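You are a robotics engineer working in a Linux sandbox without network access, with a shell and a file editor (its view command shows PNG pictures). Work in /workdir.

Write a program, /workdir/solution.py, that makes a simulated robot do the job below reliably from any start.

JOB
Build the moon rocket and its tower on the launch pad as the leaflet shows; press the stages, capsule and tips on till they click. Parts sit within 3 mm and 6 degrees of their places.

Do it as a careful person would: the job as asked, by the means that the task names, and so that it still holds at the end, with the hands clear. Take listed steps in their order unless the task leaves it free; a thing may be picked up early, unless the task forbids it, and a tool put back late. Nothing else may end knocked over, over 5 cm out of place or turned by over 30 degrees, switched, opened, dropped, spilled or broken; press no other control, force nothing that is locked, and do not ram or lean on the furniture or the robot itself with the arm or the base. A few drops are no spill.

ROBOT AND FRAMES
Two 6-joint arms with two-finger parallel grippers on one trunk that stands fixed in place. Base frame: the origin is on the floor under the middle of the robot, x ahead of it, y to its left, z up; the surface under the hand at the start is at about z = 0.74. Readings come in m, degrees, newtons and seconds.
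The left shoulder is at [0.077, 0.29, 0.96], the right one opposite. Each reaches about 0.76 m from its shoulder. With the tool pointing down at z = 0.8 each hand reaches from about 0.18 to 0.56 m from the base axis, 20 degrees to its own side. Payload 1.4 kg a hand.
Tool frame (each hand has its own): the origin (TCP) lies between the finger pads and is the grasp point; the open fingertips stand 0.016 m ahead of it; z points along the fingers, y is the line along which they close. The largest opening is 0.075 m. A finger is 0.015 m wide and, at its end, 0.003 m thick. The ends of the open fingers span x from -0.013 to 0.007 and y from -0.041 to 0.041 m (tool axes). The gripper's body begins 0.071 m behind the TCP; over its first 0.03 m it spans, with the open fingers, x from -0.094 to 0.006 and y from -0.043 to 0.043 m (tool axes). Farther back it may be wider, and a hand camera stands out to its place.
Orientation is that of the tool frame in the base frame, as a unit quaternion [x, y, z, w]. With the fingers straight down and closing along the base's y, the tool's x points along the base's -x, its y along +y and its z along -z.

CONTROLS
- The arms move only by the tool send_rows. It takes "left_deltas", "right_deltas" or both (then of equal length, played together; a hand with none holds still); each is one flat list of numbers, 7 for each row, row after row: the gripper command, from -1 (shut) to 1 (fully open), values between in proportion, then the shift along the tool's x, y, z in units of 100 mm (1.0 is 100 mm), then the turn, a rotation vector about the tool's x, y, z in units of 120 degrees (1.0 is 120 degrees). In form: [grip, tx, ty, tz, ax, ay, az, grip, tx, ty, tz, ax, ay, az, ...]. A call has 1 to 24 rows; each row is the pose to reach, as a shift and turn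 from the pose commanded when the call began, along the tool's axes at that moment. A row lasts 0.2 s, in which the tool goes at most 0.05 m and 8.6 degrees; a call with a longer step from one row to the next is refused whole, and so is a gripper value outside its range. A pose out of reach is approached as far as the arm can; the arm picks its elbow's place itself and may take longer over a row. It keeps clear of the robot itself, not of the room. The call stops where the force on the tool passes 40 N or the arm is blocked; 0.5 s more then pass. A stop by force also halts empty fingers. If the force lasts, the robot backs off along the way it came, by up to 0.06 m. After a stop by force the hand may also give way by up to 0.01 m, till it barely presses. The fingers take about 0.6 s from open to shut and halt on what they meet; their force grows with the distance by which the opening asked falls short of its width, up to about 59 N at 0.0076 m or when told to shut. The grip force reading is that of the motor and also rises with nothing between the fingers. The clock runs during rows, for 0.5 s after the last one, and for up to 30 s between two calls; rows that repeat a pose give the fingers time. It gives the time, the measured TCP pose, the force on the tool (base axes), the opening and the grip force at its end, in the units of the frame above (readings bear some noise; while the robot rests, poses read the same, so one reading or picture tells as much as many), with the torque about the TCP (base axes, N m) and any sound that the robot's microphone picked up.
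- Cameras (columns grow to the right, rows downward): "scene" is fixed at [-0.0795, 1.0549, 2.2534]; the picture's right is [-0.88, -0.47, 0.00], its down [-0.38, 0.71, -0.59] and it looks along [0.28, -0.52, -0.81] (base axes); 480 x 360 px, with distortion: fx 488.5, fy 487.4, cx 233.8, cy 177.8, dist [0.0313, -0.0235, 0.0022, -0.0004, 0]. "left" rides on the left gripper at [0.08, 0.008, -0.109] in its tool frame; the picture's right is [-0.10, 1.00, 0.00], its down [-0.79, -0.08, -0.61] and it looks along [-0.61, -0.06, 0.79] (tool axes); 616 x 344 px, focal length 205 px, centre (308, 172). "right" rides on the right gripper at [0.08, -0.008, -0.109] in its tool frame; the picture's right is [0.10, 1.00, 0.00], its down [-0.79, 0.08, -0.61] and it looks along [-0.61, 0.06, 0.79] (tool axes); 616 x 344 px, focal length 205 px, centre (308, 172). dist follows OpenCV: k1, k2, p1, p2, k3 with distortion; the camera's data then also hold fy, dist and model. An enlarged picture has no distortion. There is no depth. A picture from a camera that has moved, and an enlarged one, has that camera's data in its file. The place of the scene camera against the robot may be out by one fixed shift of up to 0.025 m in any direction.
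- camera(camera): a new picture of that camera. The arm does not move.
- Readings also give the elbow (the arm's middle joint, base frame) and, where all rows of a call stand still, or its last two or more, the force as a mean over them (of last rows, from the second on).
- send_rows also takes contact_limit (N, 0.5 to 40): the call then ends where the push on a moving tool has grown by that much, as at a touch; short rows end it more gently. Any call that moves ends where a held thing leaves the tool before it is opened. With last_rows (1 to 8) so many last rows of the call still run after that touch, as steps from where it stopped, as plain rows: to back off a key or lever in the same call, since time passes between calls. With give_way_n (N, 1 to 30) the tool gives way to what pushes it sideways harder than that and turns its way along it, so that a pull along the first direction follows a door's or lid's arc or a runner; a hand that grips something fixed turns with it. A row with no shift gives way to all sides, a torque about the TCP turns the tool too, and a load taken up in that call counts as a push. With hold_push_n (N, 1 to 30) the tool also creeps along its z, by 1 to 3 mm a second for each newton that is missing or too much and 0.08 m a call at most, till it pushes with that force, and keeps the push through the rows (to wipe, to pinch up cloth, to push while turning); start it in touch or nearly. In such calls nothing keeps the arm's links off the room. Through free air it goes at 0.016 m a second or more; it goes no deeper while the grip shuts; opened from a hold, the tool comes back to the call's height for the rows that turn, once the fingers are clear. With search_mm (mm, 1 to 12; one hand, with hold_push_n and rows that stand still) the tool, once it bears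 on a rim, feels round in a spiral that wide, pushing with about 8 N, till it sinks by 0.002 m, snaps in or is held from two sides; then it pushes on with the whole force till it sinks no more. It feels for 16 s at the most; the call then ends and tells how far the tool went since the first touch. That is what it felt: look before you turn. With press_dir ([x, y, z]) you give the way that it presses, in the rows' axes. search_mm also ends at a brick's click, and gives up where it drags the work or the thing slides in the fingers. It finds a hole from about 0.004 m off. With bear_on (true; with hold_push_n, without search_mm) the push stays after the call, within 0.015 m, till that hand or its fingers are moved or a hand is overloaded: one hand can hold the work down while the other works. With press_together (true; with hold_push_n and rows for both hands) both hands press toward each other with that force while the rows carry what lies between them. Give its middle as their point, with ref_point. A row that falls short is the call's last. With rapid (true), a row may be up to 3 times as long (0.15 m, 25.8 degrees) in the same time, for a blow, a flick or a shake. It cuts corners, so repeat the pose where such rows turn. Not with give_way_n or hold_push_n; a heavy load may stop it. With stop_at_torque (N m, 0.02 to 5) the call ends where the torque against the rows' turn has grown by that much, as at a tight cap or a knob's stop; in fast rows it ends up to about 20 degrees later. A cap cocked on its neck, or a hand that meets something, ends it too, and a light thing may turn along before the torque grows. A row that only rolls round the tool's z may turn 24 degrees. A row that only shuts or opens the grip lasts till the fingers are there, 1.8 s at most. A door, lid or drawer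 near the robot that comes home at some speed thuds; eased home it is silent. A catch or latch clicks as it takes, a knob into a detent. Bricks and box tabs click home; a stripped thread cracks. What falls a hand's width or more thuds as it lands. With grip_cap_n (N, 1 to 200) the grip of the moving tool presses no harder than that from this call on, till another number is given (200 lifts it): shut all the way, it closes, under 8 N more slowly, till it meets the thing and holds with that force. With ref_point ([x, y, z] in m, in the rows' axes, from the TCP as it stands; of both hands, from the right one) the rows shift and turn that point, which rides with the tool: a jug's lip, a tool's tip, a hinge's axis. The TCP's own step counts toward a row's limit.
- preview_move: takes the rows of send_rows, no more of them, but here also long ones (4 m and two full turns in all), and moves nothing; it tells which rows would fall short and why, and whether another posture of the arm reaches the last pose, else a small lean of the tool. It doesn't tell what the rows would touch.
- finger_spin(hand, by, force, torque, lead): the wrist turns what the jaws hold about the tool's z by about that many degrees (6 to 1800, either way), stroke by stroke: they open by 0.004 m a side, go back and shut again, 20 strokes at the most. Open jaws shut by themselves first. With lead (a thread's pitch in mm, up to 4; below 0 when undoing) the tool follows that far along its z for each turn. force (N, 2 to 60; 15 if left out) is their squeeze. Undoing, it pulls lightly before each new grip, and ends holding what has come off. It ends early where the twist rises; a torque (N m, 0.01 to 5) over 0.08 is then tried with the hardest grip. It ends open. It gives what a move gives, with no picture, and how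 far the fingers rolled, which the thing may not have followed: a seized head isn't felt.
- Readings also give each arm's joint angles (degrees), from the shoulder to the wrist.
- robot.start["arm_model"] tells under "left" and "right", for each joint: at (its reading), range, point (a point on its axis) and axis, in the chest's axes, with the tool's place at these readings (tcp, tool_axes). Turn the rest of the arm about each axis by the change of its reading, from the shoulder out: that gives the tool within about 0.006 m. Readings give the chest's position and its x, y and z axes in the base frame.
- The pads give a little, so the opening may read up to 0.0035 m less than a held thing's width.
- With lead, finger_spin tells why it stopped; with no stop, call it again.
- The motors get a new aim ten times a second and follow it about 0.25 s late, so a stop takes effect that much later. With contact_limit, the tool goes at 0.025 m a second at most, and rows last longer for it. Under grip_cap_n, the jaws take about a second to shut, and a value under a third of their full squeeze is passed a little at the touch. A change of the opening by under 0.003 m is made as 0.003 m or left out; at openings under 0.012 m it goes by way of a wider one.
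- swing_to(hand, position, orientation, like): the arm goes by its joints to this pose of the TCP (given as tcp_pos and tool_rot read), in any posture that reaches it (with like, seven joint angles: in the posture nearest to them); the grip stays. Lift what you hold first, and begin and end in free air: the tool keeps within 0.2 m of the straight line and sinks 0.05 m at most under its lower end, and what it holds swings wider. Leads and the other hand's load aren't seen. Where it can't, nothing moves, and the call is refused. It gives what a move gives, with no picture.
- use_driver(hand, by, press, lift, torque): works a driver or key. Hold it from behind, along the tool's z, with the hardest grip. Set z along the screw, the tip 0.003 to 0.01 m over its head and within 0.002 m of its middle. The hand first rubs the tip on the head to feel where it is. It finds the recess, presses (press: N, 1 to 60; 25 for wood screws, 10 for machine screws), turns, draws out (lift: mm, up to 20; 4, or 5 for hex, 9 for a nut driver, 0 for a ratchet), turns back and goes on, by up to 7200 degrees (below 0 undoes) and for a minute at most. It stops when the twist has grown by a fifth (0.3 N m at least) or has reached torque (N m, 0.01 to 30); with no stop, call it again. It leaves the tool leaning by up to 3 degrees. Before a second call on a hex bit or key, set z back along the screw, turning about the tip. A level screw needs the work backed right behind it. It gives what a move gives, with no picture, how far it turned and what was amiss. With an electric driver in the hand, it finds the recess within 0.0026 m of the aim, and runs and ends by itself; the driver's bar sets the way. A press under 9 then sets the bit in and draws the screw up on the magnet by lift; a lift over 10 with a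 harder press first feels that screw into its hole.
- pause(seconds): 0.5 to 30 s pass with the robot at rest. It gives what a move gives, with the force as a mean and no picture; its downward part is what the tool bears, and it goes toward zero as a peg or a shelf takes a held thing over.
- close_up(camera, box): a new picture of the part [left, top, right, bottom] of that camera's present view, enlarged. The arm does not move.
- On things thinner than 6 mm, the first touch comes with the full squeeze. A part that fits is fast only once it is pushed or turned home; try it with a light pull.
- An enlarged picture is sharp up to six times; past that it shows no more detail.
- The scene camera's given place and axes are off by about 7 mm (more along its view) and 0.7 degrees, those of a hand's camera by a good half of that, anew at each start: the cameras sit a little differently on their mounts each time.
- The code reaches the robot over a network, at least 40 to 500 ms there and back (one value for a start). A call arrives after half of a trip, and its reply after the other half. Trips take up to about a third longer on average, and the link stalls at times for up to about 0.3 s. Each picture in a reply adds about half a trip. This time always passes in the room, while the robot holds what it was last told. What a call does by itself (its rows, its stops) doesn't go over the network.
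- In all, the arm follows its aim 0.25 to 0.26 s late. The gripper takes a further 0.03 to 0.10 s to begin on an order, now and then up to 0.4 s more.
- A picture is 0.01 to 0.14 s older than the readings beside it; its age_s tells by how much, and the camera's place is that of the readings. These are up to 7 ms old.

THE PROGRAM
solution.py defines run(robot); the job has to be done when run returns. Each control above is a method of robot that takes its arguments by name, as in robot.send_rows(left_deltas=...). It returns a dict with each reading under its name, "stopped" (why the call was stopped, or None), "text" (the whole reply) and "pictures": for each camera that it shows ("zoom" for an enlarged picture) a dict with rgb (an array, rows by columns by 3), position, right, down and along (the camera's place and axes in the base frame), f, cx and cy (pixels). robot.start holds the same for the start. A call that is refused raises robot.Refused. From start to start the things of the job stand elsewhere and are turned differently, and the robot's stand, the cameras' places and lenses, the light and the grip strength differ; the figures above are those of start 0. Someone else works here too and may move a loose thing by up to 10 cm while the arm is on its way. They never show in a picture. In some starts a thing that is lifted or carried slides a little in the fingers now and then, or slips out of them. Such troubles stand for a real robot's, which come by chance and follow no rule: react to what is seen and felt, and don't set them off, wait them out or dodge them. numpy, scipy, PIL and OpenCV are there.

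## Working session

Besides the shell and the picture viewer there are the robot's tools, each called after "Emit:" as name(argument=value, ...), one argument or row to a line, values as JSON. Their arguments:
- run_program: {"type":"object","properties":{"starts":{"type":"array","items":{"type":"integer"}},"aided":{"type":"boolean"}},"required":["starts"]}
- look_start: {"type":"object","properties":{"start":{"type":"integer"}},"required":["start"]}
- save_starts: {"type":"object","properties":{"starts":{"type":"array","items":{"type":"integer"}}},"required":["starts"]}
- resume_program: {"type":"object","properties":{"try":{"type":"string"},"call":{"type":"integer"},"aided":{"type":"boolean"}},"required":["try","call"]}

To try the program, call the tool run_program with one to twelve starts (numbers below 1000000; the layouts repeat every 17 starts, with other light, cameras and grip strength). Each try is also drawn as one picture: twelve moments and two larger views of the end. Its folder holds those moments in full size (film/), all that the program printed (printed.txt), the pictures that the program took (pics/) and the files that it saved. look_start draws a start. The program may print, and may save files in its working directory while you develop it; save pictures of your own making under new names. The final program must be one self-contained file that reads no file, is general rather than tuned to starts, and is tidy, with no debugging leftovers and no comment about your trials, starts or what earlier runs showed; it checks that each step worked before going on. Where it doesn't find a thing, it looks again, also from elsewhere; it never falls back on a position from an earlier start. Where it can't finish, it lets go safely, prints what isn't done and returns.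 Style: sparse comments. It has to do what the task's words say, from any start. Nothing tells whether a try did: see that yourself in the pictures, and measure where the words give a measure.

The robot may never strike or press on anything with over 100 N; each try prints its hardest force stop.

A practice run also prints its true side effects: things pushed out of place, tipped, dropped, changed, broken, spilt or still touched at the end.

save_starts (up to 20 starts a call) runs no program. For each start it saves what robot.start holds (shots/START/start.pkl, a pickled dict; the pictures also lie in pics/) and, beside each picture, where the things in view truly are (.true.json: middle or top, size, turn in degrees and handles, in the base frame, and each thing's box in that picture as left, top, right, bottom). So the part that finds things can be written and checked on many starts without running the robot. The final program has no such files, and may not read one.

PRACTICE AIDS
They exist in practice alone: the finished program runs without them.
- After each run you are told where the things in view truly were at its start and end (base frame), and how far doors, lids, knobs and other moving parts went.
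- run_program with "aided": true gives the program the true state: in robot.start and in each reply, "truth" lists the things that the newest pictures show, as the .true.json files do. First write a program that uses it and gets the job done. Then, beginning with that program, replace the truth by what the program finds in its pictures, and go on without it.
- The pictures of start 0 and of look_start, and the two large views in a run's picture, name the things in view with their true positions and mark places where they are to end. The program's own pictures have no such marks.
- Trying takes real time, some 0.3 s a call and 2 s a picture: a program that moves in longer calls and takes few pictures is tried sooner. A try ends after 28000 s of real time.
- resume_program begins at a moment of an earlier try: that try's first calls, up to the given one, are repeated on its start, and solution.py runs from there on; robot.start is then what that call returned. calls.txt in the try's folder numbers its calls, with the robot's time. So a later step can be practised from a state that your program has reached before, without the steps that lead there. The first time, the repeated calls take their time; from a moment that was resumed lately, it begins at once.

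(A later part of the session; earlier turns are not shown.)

```bash
cd /workdir; ls; ls dev; wc -l dev/*.py; cat dev/arm.py
```

```text
__pycache__
dev
mont.py
pics
runs
shots
solution.py
start0
__pycache__
arm.py
cfg.json
devrun.py
dims.py
find.py
fitdims.py
geo.pkl
geo.py
grid006.pkl
job.py
kin.py
old
parts.py
plan.py
poses.pkl
rob.py
room.py
shapes.py
sol_dev.py
t1.py
t10.py
t11.py
t12.py
t13.py
t14.py
t15.py
t16.py
t2.py
t3.py
t4.py
t5.py
t6.py
t7.py
t8.py
t9.py
tools.py
vis.py
   176 dev/arm.py
    85 dev/devrun.py
    73 dev/dims.py
   238 dev/find.py
    52 dev/fitdims.py
    27 dev/geo.py
   282 dev/job.py
   206 dev/kin.py
   107 dev/parts.py
   244 dev/plan.py
   101 dev/rob.py
   108 dev/room.py
   230 dev/shapes.py
    11 dev/sol_dev.py
    26 dev/t1.py
     9 dev/t10.py
    15 dev/t11.py
     7 dev/t12.py
    12 dev/t13.py
    10 dev/t14.py
    12 dev/t15.py
    16 dev/t16.py
    23 dev/t2.py
    10 dev/t3.py
    19 dev/t4.py
    20 dev/t5.py
    38 dev/t6.py
     5 dev/t7.py
    14 dev/t8.py
    14 dev/t9.py
    34 dev/tools.py
   155 dev/vis.py
  2379 total
from room import *

STIFFNESS = np.array([80.0, 80, 80, 10.5, 10.5, 10.5])
DRAG = rad([[-0.27, -1.0, -0.56, -0.42, -0.38, -0.35], [0.29, 0.72, 0.42, 0.42, 0.4, 0.35]])
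OPEN, SQUEEZE = 0.075, 32
LOG = []
WIDTH, HEIGHT, FOCAL = 616, 344, 205


class Arm:
    """One arm, driven in joint space; q is where the joints are, aim where they are told to be."""

    def __init__(self, robot, hand):
        self.robot, self.hand = robot, hand
        self.cal, self.eye = Calibration(hand), MOUNT[hand]
        self.q = read_joints(robot.start, hand)
        self.aim, self.play = self.q.copy(), np.zeros(6)
        self.opening, self.width = OPEN, robot.start[hand + '_width']
        self.force, self.clicks, self.stopped = np.zeros(3), 0, None
        self.held, self.hold, self.cast, self.bias = None, None, np.zeros(2), np.zeros(6)

    def tool(self, q=None):
        """The true pose of the TCP, now or at the given joint readings."""
        return (self.cal.camera(self.q, self.play) if q is None else self.cal.camera(q)) @ inv(self.eye)

    def joints(self, T):
        """Joint readings that bring the TCP to the true pose T."""
        q = ik(self.hand, inv(self.cal.base()) @ T @ (self.eye @ inv(self.cal.mount())))
        return q - self.cal.bend(q - self.cal.bend(q))

    def take(self, reply, path=()):
        for q in (*path, read_joints(reply, self.hand)):
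            self.play = np.clip(self.play + (q - self.q) / PLAY, -1, 1)
            self.q = q
        self.width = reply[self.hand + '_width']
        self.force = np.array(reply.get(self.hand + '_mean force', reply[self.hand + '_contact_force']))
        self.clicks += 'click' in reply['text'].lower()
        self.stopped = reply['stopped']

    def send(self, aims, opening=None, **options):
        """One row for each set of joint angles. False if the robot stopped on the way."""
        self.opening = self.opening if opening is None else float(np.clip(opening, 0, OPEN))
        aims = np.clip(aims, Q_MIN, Q_MAX)
        for chunk in np.array_split(aims, (len(aims) + 23) // 24):
            D = inv(fk(self.hand, self.aim)) @ fk(self.hand, chunk)
            rows = np.c_[np.full(len(D), 2 * self.opening / OPEN - 1), D[:, :3, 3] / 0.1, deg(logr(D[:, :3, :3])) / 120]
            reply = self.robot.send_rows(**{self.hand + '_deltas': rows.ravel().tolist()}, **options)
            far = np.abs(chunk[-1] - self.aim).max() > rad(4) and norm(reply[self.hand + '_contact_force']) < 5
            self.take(reply, chunk[:-1] + read_joints(reply, self.hand) - chunk[-1] if far and not reply['stopped'] else ())
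            self.aim = self.q.copy() if self.stopped else chunk[-1]
            if self.stopped:
                return False
        return True

    def follow(self, path, speed=0.04, opening=None, free=True, **options):
        """Along a polyline of joint angles, at so many m a row, easing in and out and allowing for friction."""
        nodes = np.vstack([self.q, path])
        dense = np.vstack([nodes[:1]] + [np.linspace(a, b, 13)[1:] for a, b in zip(nodes, nodes[1:])])
        T = fk(self.hand, dense)
        step = inv(T[:-1]) @ T[1:]
        length = np.maximum(norm(step[:, :3, 3], axis=1), norm(logr(step[:, :3, :3]), axis=1) * 0.04 / rad(7))
        along = np.r_[0, np.cumsum(length + 1e-9)]
        count = int(np.ceil(along[-1] / speed + 2))
        k = np.arange(count)
        pace = np.minimum(1, np.minimum((k + 0.7) / 2, (count - k - 0.5) / 2.5))
        at = np.cumsum(pace) / pace.sum() * along[-1]
        qs = np.stack([np.interp(at, along, column) for column in dense.T], 1)
        self.bias = self.bias * np.exp(-np.abs(qs[-1] - self.q).max() / rad(25))
        lead, aims = self.aim - self.q, []
        for a, b in zip(np.vstack([self.q, qs]), qs):
            wanted = np.where(b > a, DRAG[1], DRAG[0]) + self.bias
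            lead = lead + (wanted - lead) * np.minimum(1, np.abs(b - a) / rad(0.05))
            aims.append(b + lead)
        done = self.send(self.spaced(aims), opening, **options)
        if done and free:
            self.bias = np.clip(self.bias + 0.4 * (qs[-1] - self.q), -rad(1), rad(1))
        if LOG is not None: LOG.append((self.hand, nodes[0], qs[-1], self.aim, self.q, free, len(aims)))
        return done

    def spaced(self, aims):
        """The same aims, with rows put in where a step would be too long."""
        out = [self.aim]
        for aim in aims:
            step = gap(fk(self.hand, out[-1]), fk(self.hand, aim))
            n = int(max(norm(step[:3]) / 0.047, norm(step[3:]) / rad(8.1)) + 1)
            out += list(np.linspace(out[-1], aim, n + 1)[1:])
        return np.array(out[1:])

    def line(self, T, speed=0.02, opening=None, **options):
        A = self.tool()
        step = gap(A, T)
        count = int(norm(step[:3]) / 0.015) + 1
        path = self.joints(np.array([moved(A, step * k / count) for k in range(1, count + 1)]))
        path = path[~np.isnan(path).any(1)]
        return len(path) > 0 and self.follow(path + self.slack(path[-1]), speed, opening, **options)

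    def settle(self, T, within=0.0012, tries=3):
        for _ in range(tries):
            if norm(gap(self.tool(), T) * np.repeat([1, 0.04], 3)) > within:
                self.line(T, 0.006)

    def push(self, T, forces, **options):
        """Aims so far beyond the pose that what is held presses there with each of the forces in turn."""
        q = self.joints(T)
        J = jacobian(self.hand, q, (T @ self.hold)[:3, 3] if self.held else None)
        down = np.linalg.solve(J, -np.eye(6)[2])
        lead = DRAG.mean(0) + np.clip(down / 0.5, -1, 1) * np.diff(DRAG, axis=0) / 2
        return self.send(self.spaced(q + np.array(forces) @ J[:3] / STIFFNESS + lead + self.bias), **options)

    def slack(self, q):
        """What a joint has to go beyond q for its link to get there."""
        return -self.cal.p[24:30] * np.sign(q - self.q - self.cal.p[24:30] * self.play)

    def grip(self, opening, rows=2):
        return self.send([self.aim] * rows, opening, grip_cap_n=SQUEEZE)

    def picture(self, centre=(WIDTH / 2, HEIGHT / 2), zoom=1.0):
        if zoom < 1.05:
            picture = self.robot.camera(camera=self.hand)['pictures'][self.hand]
        else:
            half = np.array([WIDTH, HEIGHT]) / zoom / 2
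            centre = np.clip(centre, half, (WIDTH, HEIGHT) - half)
            picture = self.robot.close_up(camera=self.hand, box=[*(centre - half).tolist(), *(centre + half).tolist()])['pictures']['zoom']
        view = View(picture, self.cal.camera(self.q, self.play), self.cast)
        view.near = [(gripper_shape(self.width), view.T @ inv(self.eye), -0.0015)]
        return view

    def pixels(self, P, C=None):
        P = apply(inv(self.cal.camera(self.q, self.play) if C is None else C), P)
        return P[..., :2] / np.maximum(P[..., 2:], 0.01) * FOCAL + (WIDTH / 2, HEIGHT / 2)

    def look(self, P, margin=8, most=6.0):
        """The most enlarged picture that holds the points."""
        uv = np.clip(self.pixels(P), 0, (WIDTH, HEIGHT))
        low, high = uv.min(0) - margin, uv.max(0) + margin
        return self.picture((low + high) / 2, min(most, *((WIDTH, HEIGHT) / (high - low))))

    def tiles(self):
        return [self.picture((u, v), 2.2) for v in (78, 200) for u in (173, 443)]

    def recalibrate(self, views):
        """Sharpens the calibration by the mat's grid, where these fresh pictures show it."""
        found = grid_pose(views, views[0].T)
        if found and norm(gap(views[0].T, found[0])[3:]) < rad(1.5):
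            self.cal.seen.append((self.q, self.play, *found))
            self.cal.fit()
        return [v.posed(self.cal.camera(self.q, self.play)) for v in views]

    def calibrate(self, stops):
        """First calibration from the pictures of several stops. Returns those pictures, placed by the grid."""
        grids = [None] * len(stops)
        for k in [*range(len(stops))] * 2:
            q, play, views = stops[k]
            found = None if grids[k] else grid_pose(views, self.cal.camera(q, play))
            if found and (found[1] > 0.02 or self.cal.seen):
                grids[k] = found
                self.cal.seen.append((q, play, *found))
                self.cal.fit()
        out = []
        for (q, play, views), found in zip(stops, grids):
            C = self.cal.camera(q, play)
            error = gap(C, found[0] if found else C)
            out += [v.posed(moved(C, np.r_[wrap(error[:2], 0.01), error[2:]])) for v in views]
        fingers, bare = gripper_shape(self.width), [v.posed(np.eye(4)) for v in out[:12]]
        for v in bare:
            v.near = []
        self.eye = inv(fit_pose(fingers, inv(self.eye), bare, (0.004,) * 3 + (0.012,) * 3, 0.009).T)
        self.cast = colour_cast(out)
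        for v in out:
            v.cast, v.near = self.cast, [(fingers, v.T @ inv(self.eye), -0.0015)]
        return out

    def shift_frame(self, step):
        self.cal.seen = [(q, play, shift(*step) @ C, *rest) for q, play, C, *rest in self.cal.seen]
        self.cal.p[:2] += step
        self.cal.mean[:2] += step
```

```bash
cd /workdir; cat dev/job.py
```

```text
from plan import *

SURVEY = {'left': [[15, 0, 100, 70, -10, 35], [-40, 20, 80, 80, -30, 105], [25, 30, 65, 80, -10, 100],
                   [20, 30, 60, 80, 0, -40], [30, 25, 80, 75, 35, -100], [-20, -15, 110, 55, 0, -80]],
          'right': [[10, 5, 95, 75, -15, 10], [5, -5, 115, 60, -35, 100], [45, -5, 115, 20, 10, 100],
                    [15, 20, 75, 80, 10, -30], [35, 30, 70, 80, 25, -95], [5, 25, 75, 70, 5, -80]]}
PARK = {'left': rad([50, -20, 115, 50, 0, 0]), 'right': rad([-12, -25, 120, 55, 0, 0])}


class Step:
    """A step of the leaflet, in mm: the seat on the pad, how deep the part goes on, from how high it comes down."""

    def __init__(self, kind, seat, entry, rise, hosts, clicks=False):
        self.kind, self.seat, self.entry, self.rise = kind, turn(2, rad(seat[3])) @ shift(*np.array(seat[:3]) * MM), entry * MM, rise * MM
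        self.hosts, self.clicks = hosts, clicks


STEPS = [Step(TAIL, (0, 0, 0, 0), 10.5, 40, [PAD]),
         *(Step(FIN, (0, 36, 0, yaw), 30, 55, [TAIL]) for yaw in (0, 180)),
         *(Step(BOOSTER, (36, 0, 0, yaw), 11.4, 65, [PAD]) for yaw in (0, 180)),
         Step(FIRST, (0, 0, 38, 0), 10, 115, [TAIL], True),
         Step(YOKE, (0, 0, 122, 0), 26, 50, [FIRST]),
         *(Step(TIP, (x, y, 126, 0), 11, 50, [BOOSTER], True) for x, y in PINS),
         Step(SECOND, (0, 0, 136, 0), 12, 45, [FIRST], True),
         Step(CAPSULE, (0, 0, 182, 0), 9, 35, [SECOND], True),
         Step(SPIKE, (0, 0, 209, 0), 7, 30, [CAPSULE]),
         Step(TOWER, (*SOCKET, 0, 0), 13.6, 40, [PAD])]


class Thing:
    def __init__(self, kind, T):
        self.kind, self.T, self.step = kind, T, None


class Setback(Exception):
    """A move went wrong; it is planned anew."""


def alike(kind, T, like):
    """Of the poses in which the part looks as it does at T, the one nearest to the other pose."""
    D = inv(T) @ like
    angle = np.arctan2(D[1, 0] - D[0, 1], D[0, 0] + D[1, 1])
    return T @ turn(2, angle - wrap(angle, 2 * np.pi / kind.fold) if kind.fold else angle)


def arm_body(arm):
    body, around = Shape(), unit([p for p in product((-1, 0, 1), repeat=3) if any(p)])
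    for P, radii in ((hand_points(arm.tool(), OPEN), HAND[:, 3]), (limb_points(arm, arm.q), LIMB_RADII)):
        P = (P[:, None] + radii[:, None, None] * around).reshape(-1, 3)
        body.solid(P[np.argmax(P @ around.T, 0)] / MM)
    return body.done(), np.eye(4)


class Job:
    def __init__(self, robot):
        self.arms = [Arm(robot, hand) for hand in BASE]
        self.things, self.room, self.pad = [], None, None

    def survey(self):
        self.arms[1].follow([PARK['right']])
        views, corner = [], None
        for arm in self.arms:
            stops = []
            for q in SURVEY[arm.hand]:
                arm.follow([rad(q)])
                stops.append((arm.q, arm.play, arm.tiles()))
            arm.follow([PARK[arm.hand]])
            seen = arm.calibrate(stops)
            own = mat_corner(seen)
            corner = own if corner is None else corner
            arm.shift_frame(corner - own)
            views += [v.posed(shift(*(corner - own)) @ v.T) for v in seen]
        self.room = Room(corner)
        self.room.find_leaflet(views)
        self.room.find_cloth(views)
        for kind, fit in Search(self.room, views, (0, -1), (1, 1)).find(KIT):
            self.things.append(Thing(kind, kind.resting(fit.T, self.room)))
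            if kind in (FIN, TOWER):
                self.room.fixtures.append((FIN_STAND if kind is FIN else TOWER_STAND, self.things[-1].T))
        self.pad = next(t for t in self.things if t.kind is PAD)

    def bodies(self, *skip):
        return [(t.kind.shape, t.T) for t in self.things if t not in skip and t.T is not None]

    def space(self, arm, *skip):
        robot = [(TRUNK, arm.cal.base())] + [arm_body(a) for a in self.arms if a is not arm] if arm else []
        return Space(self.room, self.bodies(*skip) + self.room.fixtures + self.room.leaflet + robot)

    def go(self, arm, goal, opening=None):
        """Through free air to the joint angles or the pose."""
        goal = arm.joints(goal) if goal.ndim > 1 else goal
        if opening is not None and abs(opening - arm.opening) > 0.001:
            arm.opening = opening
        way = None if np.isnan(goal).any() else self.space(arm, arm.held).route(arm, goal)
        if way is None:
            raise Setback('no free way')
        if not arm.follow(way, 0.03 if arm.held else 0.04):
            raise Setback('stopped on the way: ' + arm.stopped)

    def park(self, arm):
        if np.abs(arm.q - PARK[arm.hand]).max() > rad(5):
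            self.go(arm, PARK[arm.hand])

    def plan(self, thing, step, shunned=()):
        spaces, where = {None: self.space(None, thing)}, [arm.q for arm in self.arms]
        for arm in self.arms:
            arm.q = PARK[arm.hand]
        for arm in self.arms:
            spaces[arm] = self.space(arm, thing)
            spaces[arm, 'robot'] = Space(self.room, [(TRUNK, arm.cal.base())] + [arm_body(a) for a in self.arms if a is not arm])
        for arm, q in zip(self.arms, where):
            arm.q = q
        return Planner(self.arms, thing.kind, spaces).plan(thing.T, self.pad.T @ step.seat, step.rise, 0.3 * step.clicks, shunned)

    def screens(self, *skip):
        return [(shape, T, -0.001) for shape, T in self.bodies(*skip)]

    def measure(self, thing, views, reach=0.006, loose=0.004):
        """Fits a loose part to fresh pictures; None where it is not seen near its last place."""
        kind = thing.kind
        fit = fit_pose(kind.shape, thing.T, views, (loose, loose, 0.0008, 0.03, 0.03, 30 * loose), reach, self.screens(thing))
        return fit if fit.score > kind.need and fit.count > 40 else None

    def widest(self, thing, T, width, gaps):
        """The opening that leaves the fingers most room on both their sides."""
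        openings = np.minimum(width + 2 * np.array(gaps), OPEN)
        space = self.space(None, thing)
        free = np.min([space.hand(np.tile(T @ shift(z=-back), (len(gaps), 1, 1)), openings, floor=4) for back in (0, 0.01, 0.025)], 0)
        return openings[np.argmax(np.minimum(free, (openings - width) / 2))]

    def pick(self, thing, move):
        arm, kind, gaps = move.arm, thing.kind, (0.002, 0.003, 0.004, 0.006, 0.008, 0.01)
        grasp = move.start @ move.H
        self.go(arm, grasp @ shift(z=-BACK), self.widest(thing, grasp, move.width, gaps))
        wide = arm.recalibrate([arm.picture(arm.pixels(apply(thing.T, kind.shape.middle)), 2.0)])
        fit = self.measure(thing, [arm.look(apply(thing.T, kind.skin), 14)])
        if not fit:
            raise Setback('the %s is not where it was' % kind.name)
        thing.T = alike(kind, fit.T, move.start)
        grasp = thing.T @ move.H
        arm.line(grasp @ shift(z=-0.02), 0.012)
        fit = self.measure(thing, [arm.look(apply(thing.T, kind.skin), 10)], 0.003, 0.002)
        if not fit:
            raise Setback('the %s is not where it was' % kind.name)
        thing.T = alike(kind, fit.T, move.start)
        grasp = thing.T @ move.H
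        arm.line(grasp @ shift(z=-0.008), 0.006)
        arm.line(grasp, 0.004)
        arm.settle(grasp, 0.0018, 2)
        arm.grip(0)
        if not -0.005 < arm.width - move.width < 0.003:
            arm.grip(min(OPEN, move.width + 0.01))
            arm.line(grasp @ shift(z=-BACK))
            raise Setback('the fingers closed beside the ' + kind.name)
        arm.held, arm.hold = thing, inv(arm.tool()) @ thing.T
        arm.hold = shift(y=(inv(move.H) - arm.hold)[1, 3]) @ arm.hold
        arm.line(shift(z=LIFT) @ grasp, 0.008)
        arm.line(shift(z=LIFT + 0.01) @ grasp @ shift(z=-0.025))
        self.check_hold(arm, [arm.look(apply(arm.tool() @ arm.hold, kind.skin), 10)], True)

    def check_hold(self, arm, views, fresh=False):
        """Measures how the part sits in the fingers; a change within the picture's doubt is left out."""
        thing, T = arm.held, arm.tool()
        spread = np.array([0.0015, 0.0005, 0.0015, 0.015, 0.06, 0.015])
        fit = fit_pose(thing.kind.shape, T @ arm.hold, views, spread, 0.004, self.screens(thing), axes=T[:3, :3])
        if fit.score < 0.8 * thing.kind.need:
            raise Setback('the %s has slipped' % thing.kind.name)
        found, middle = alike(thing.kind, fit.T, T @ arm.hold), shift(*thing.kind.shape.middle)
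        change = gap(T @ arm.hold @ middle, found @ middle)
        if fresh or change @ np.linalg.solve(fit.cov, change) > 9:
            arm.hold = inv(T) @ found

    def let_go(self, arm):
        thing, T = arm.held, arm.tool()
        thing.T, arm.held = T @ arm.hold, None
        arm.grip(self.widest(thing, T, arm.width + 0.002, (0.002, 0.003, 0.004, 0.006)), 3)
        arm.line(T @ shift(z=-BACK), 0.012)

    def set_down(self, move):
        arm, thing = move.arm, move.arm.held
        end = alike(thing.kind, move.end, move.end @ move.H @ arm.hold) @ inv(arm.hold)
        self.go(arm, shift(z=LIFT + 0.01) @ end @ shift(z=-0.025))
        arm.recalibrate([arm.picture(arm.pixels(apply(move.end, thing.kind.shape.middle)), 2.0)])
        self.check_hold(arm, [arm.look(apply(arm.tool() @ arm.hold, thing.kind.skin), 10)])
        end = alike(thing.kind, move.end, end @ arm.hold) @ inv(arm.hold)
        arm.line(shift(z=0.007) @ end, 0.008)
        arm.line(shift(z=-0.002) @ end, 0.003, free=False)
        self.let_go(arm)
        thing.T = shift(*(thing.T[:3, 3] - move.end[:3, 3]) * (1, 1, 0)) @ move.rest

    def assembly(self):
        return [t for t in self.things if t.step or t is self.pad]

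    def sight_pad(self, arm):
        """The pad's pose as the arm sees it from where it is."""
        built = self.assembly()
        group = Group([(t.kind.shape, inv(self.pad.T) @ t.T) for t in built], np.zeros(3))
        views = arm.recalibrate([arm.look(np.vstack([apply(t.T, t.kind.skin) for t in built]), 12)])
        held = [(arm.held.kind.shape, arm.tool() @ arm.hold, -0.002)] if arm.held else []
        fit = fit_pose(group, self.pad.T, views, (0.004, 0.004, 0.002, 0.008, 0.008, 0.03), 0.008, self.screens(arm.held, *built) + held, 500)
        if fit.score < 0.25:
            raise Setback('the pad is not where it was')
        for t in built:
            t.T = fit.T @ inv(self.pad.T) @ t.T if t is not self.pad else t.T
        self.pad.T = fit.T
        return fit.T

    def sight_host(self, arm, step, goal):
        """The part's seat, from a close look at what it goes on."""
        thing, kind = arm.held, step.kind
        host = min((t for t in self.assembly() if t.kind in step.hosts), key=lambda t: norm((t.T - goal)[:2, 3]))
        nominal = self.pad.T @ (host.step.seat if host.step else np.eye(4))
        around = apply(shift(z=step.entry) @ goal, kind.skin[kind.skin[:, 2] < 0.02] * (1.6, 1.6, 0))
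        views = [arm.look(np.vstack([apply(arm.tool() @ arm.hold, kind.skin), around, around - 0.02 * EZ]), 14)]
        self.check_hold(arm, views)
        held = [(kind.shape, arm.tool() @ arm.hold, -0.001)]
        spread = (0.0012, 0.0012, 0.0004, 0.005, 0.005, 0.03 if host.step else 0.005)
        fit = fit_pose(host.kind.shape, host.T, views, spread, 0.003, self.screens(thing, host) + held)
        return alike(host.kind, fit.T, nominal) @ inv(nominal) @ goal

    def lower(self, arm, aim, step):
        """Feeds the part down, wiggling it where it sticks. True once it is in."""
        def height():
            return (arm.tool() @ arm.hold - aim)[2, 3]
        end = aim @ inv(arm.hold)
        while height() > min(0.6 * step.entry, 0.006):
            before = height()
            arm.line(shift(z=max(before - 0.008, -0.002)) @ end, 0.003, free=False)
            if height() > before - 0.003:
                ahead = unit(np.r_[(aim - arm.tool() @ arm.hold)[:2, 3], 0])
                sways = [ahead, ahead, np.cross(EZ, ahead), -ahead, -ahead, np.cross(ahead, EZ), ahead, 0, 0]
                arm.push(shift(z=height() - 0.003) @ end, [2.2 * sway - 2.5 * EZ for sway in sways])
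                if height() > before - 0.003:
                    return False
        return True

    def seat(self, step, move):
        arm, thing, kind = move.arm, move.arm.held, step.kind
        spin = inv(self.pad.T @ step.seat) @ alike(kind, move.end, move.end @ move.H @ arm.hold)
        berth = shift(y=0.003 * (kind is FIN))
        self.go(arm, shift(z=step.rise) @ self.pad.T @ step.seat @ spin @ berth @ inv(arm.hold))
        goal = self.sight_pad(arm) @ step.seat @ spin
        self.check_hold(arm, [arm.look(apply(arm.tool() @ arm.hold, kind.skin), 10)])
        arm.settle(shift(z=step.rise) @ goal @ berth @ inv(arm.hold), 0.002, 2)
        arm.line(shift(z=step.entry + 0.009) @ goal @ berth @ inv(arm.hold), 0.008)
        allowance = np.zeros(3)
        for attempt in range(10):
            aim = self.sight_host(arm, step, goal)
            scatter = 0.0007 * np.sqrt(max(0, attempt - 1)) * np.array([np.cos(2.4 * attempt), np.sin(2.4 * attempt), 0])
            arm.line(shift(*allowance + scatter + (step.entry + 0.003) * EZ) @ aim @ inv(arm.hold), 0.004)
            if self.lower(arm, shift(*allowance + scatter) @ aim, step):
                break
            allowance = (allowance + 0.6 * (aim[:3, 3] + scatter - (arm.tool() @ arm.hold)[:3, 3]) * (1, 1, 0)).clip(-0.004, 0.004)
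            arm.line(shift(z=step.entry + 0.009 - (arm.tool() @ arm.hold - aim)[2, 3]) @ arm.tool(), 0.005, free=False)
        else:
            raise Setback('the %s does not go on' % kind.name)
        end, clicks = shift(*(arm.tool() @ arm.hold - aim)[:2, 3] / 2) @ aim @ inv(arm.hold), arm.clicks
        arm.line(shift(z=-0.001) @ end, 0.003, free=False)
        for force in (4,) + (8, 12, 16, 20, 24, 28, 32) * step.clicks:
            arm.push(end, [-EZ * f for f in (force - 2.5, force - 1, force, force)])
            if arm.clicks > clicks:
                break
        arm.push(arm.tool(), [-EZ * f for f in np.linspace(force, -2, int(force / 4) + 3)[1:]])
        self.let_go(arm)
        thing.step = step
        fit = fit_pose(kind.shape, aim, [arm.look(apply(aim, kind.skin), 14)], (0.002,) * 3 + (0.03,) * 3, 0.004, self.screens(thing))
        thing.T = moved(aim, gap(aim, fit.T) * (1, 1, 0, 0, 0, 1))

    def do(self, step):
        for _ in range(6):
            loose = sorted((t for t in self.things if t.kind is step.kind and not t.step), key=lambda t: norm((t.T - self.pad.T)[:2, 3]))
            thing, move = next(((t, m) for t in loose for m in [self.plan(t, step)] if m), (None, None))
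            if not move:
                return False
            for arm in self.arms:
                if arm is not move.arm:
                    self.park(arm)
            self.pick(thing, move)
            if move.rest is None:
                self.seat(step, move)
                return True
            self.set_down(move)
```

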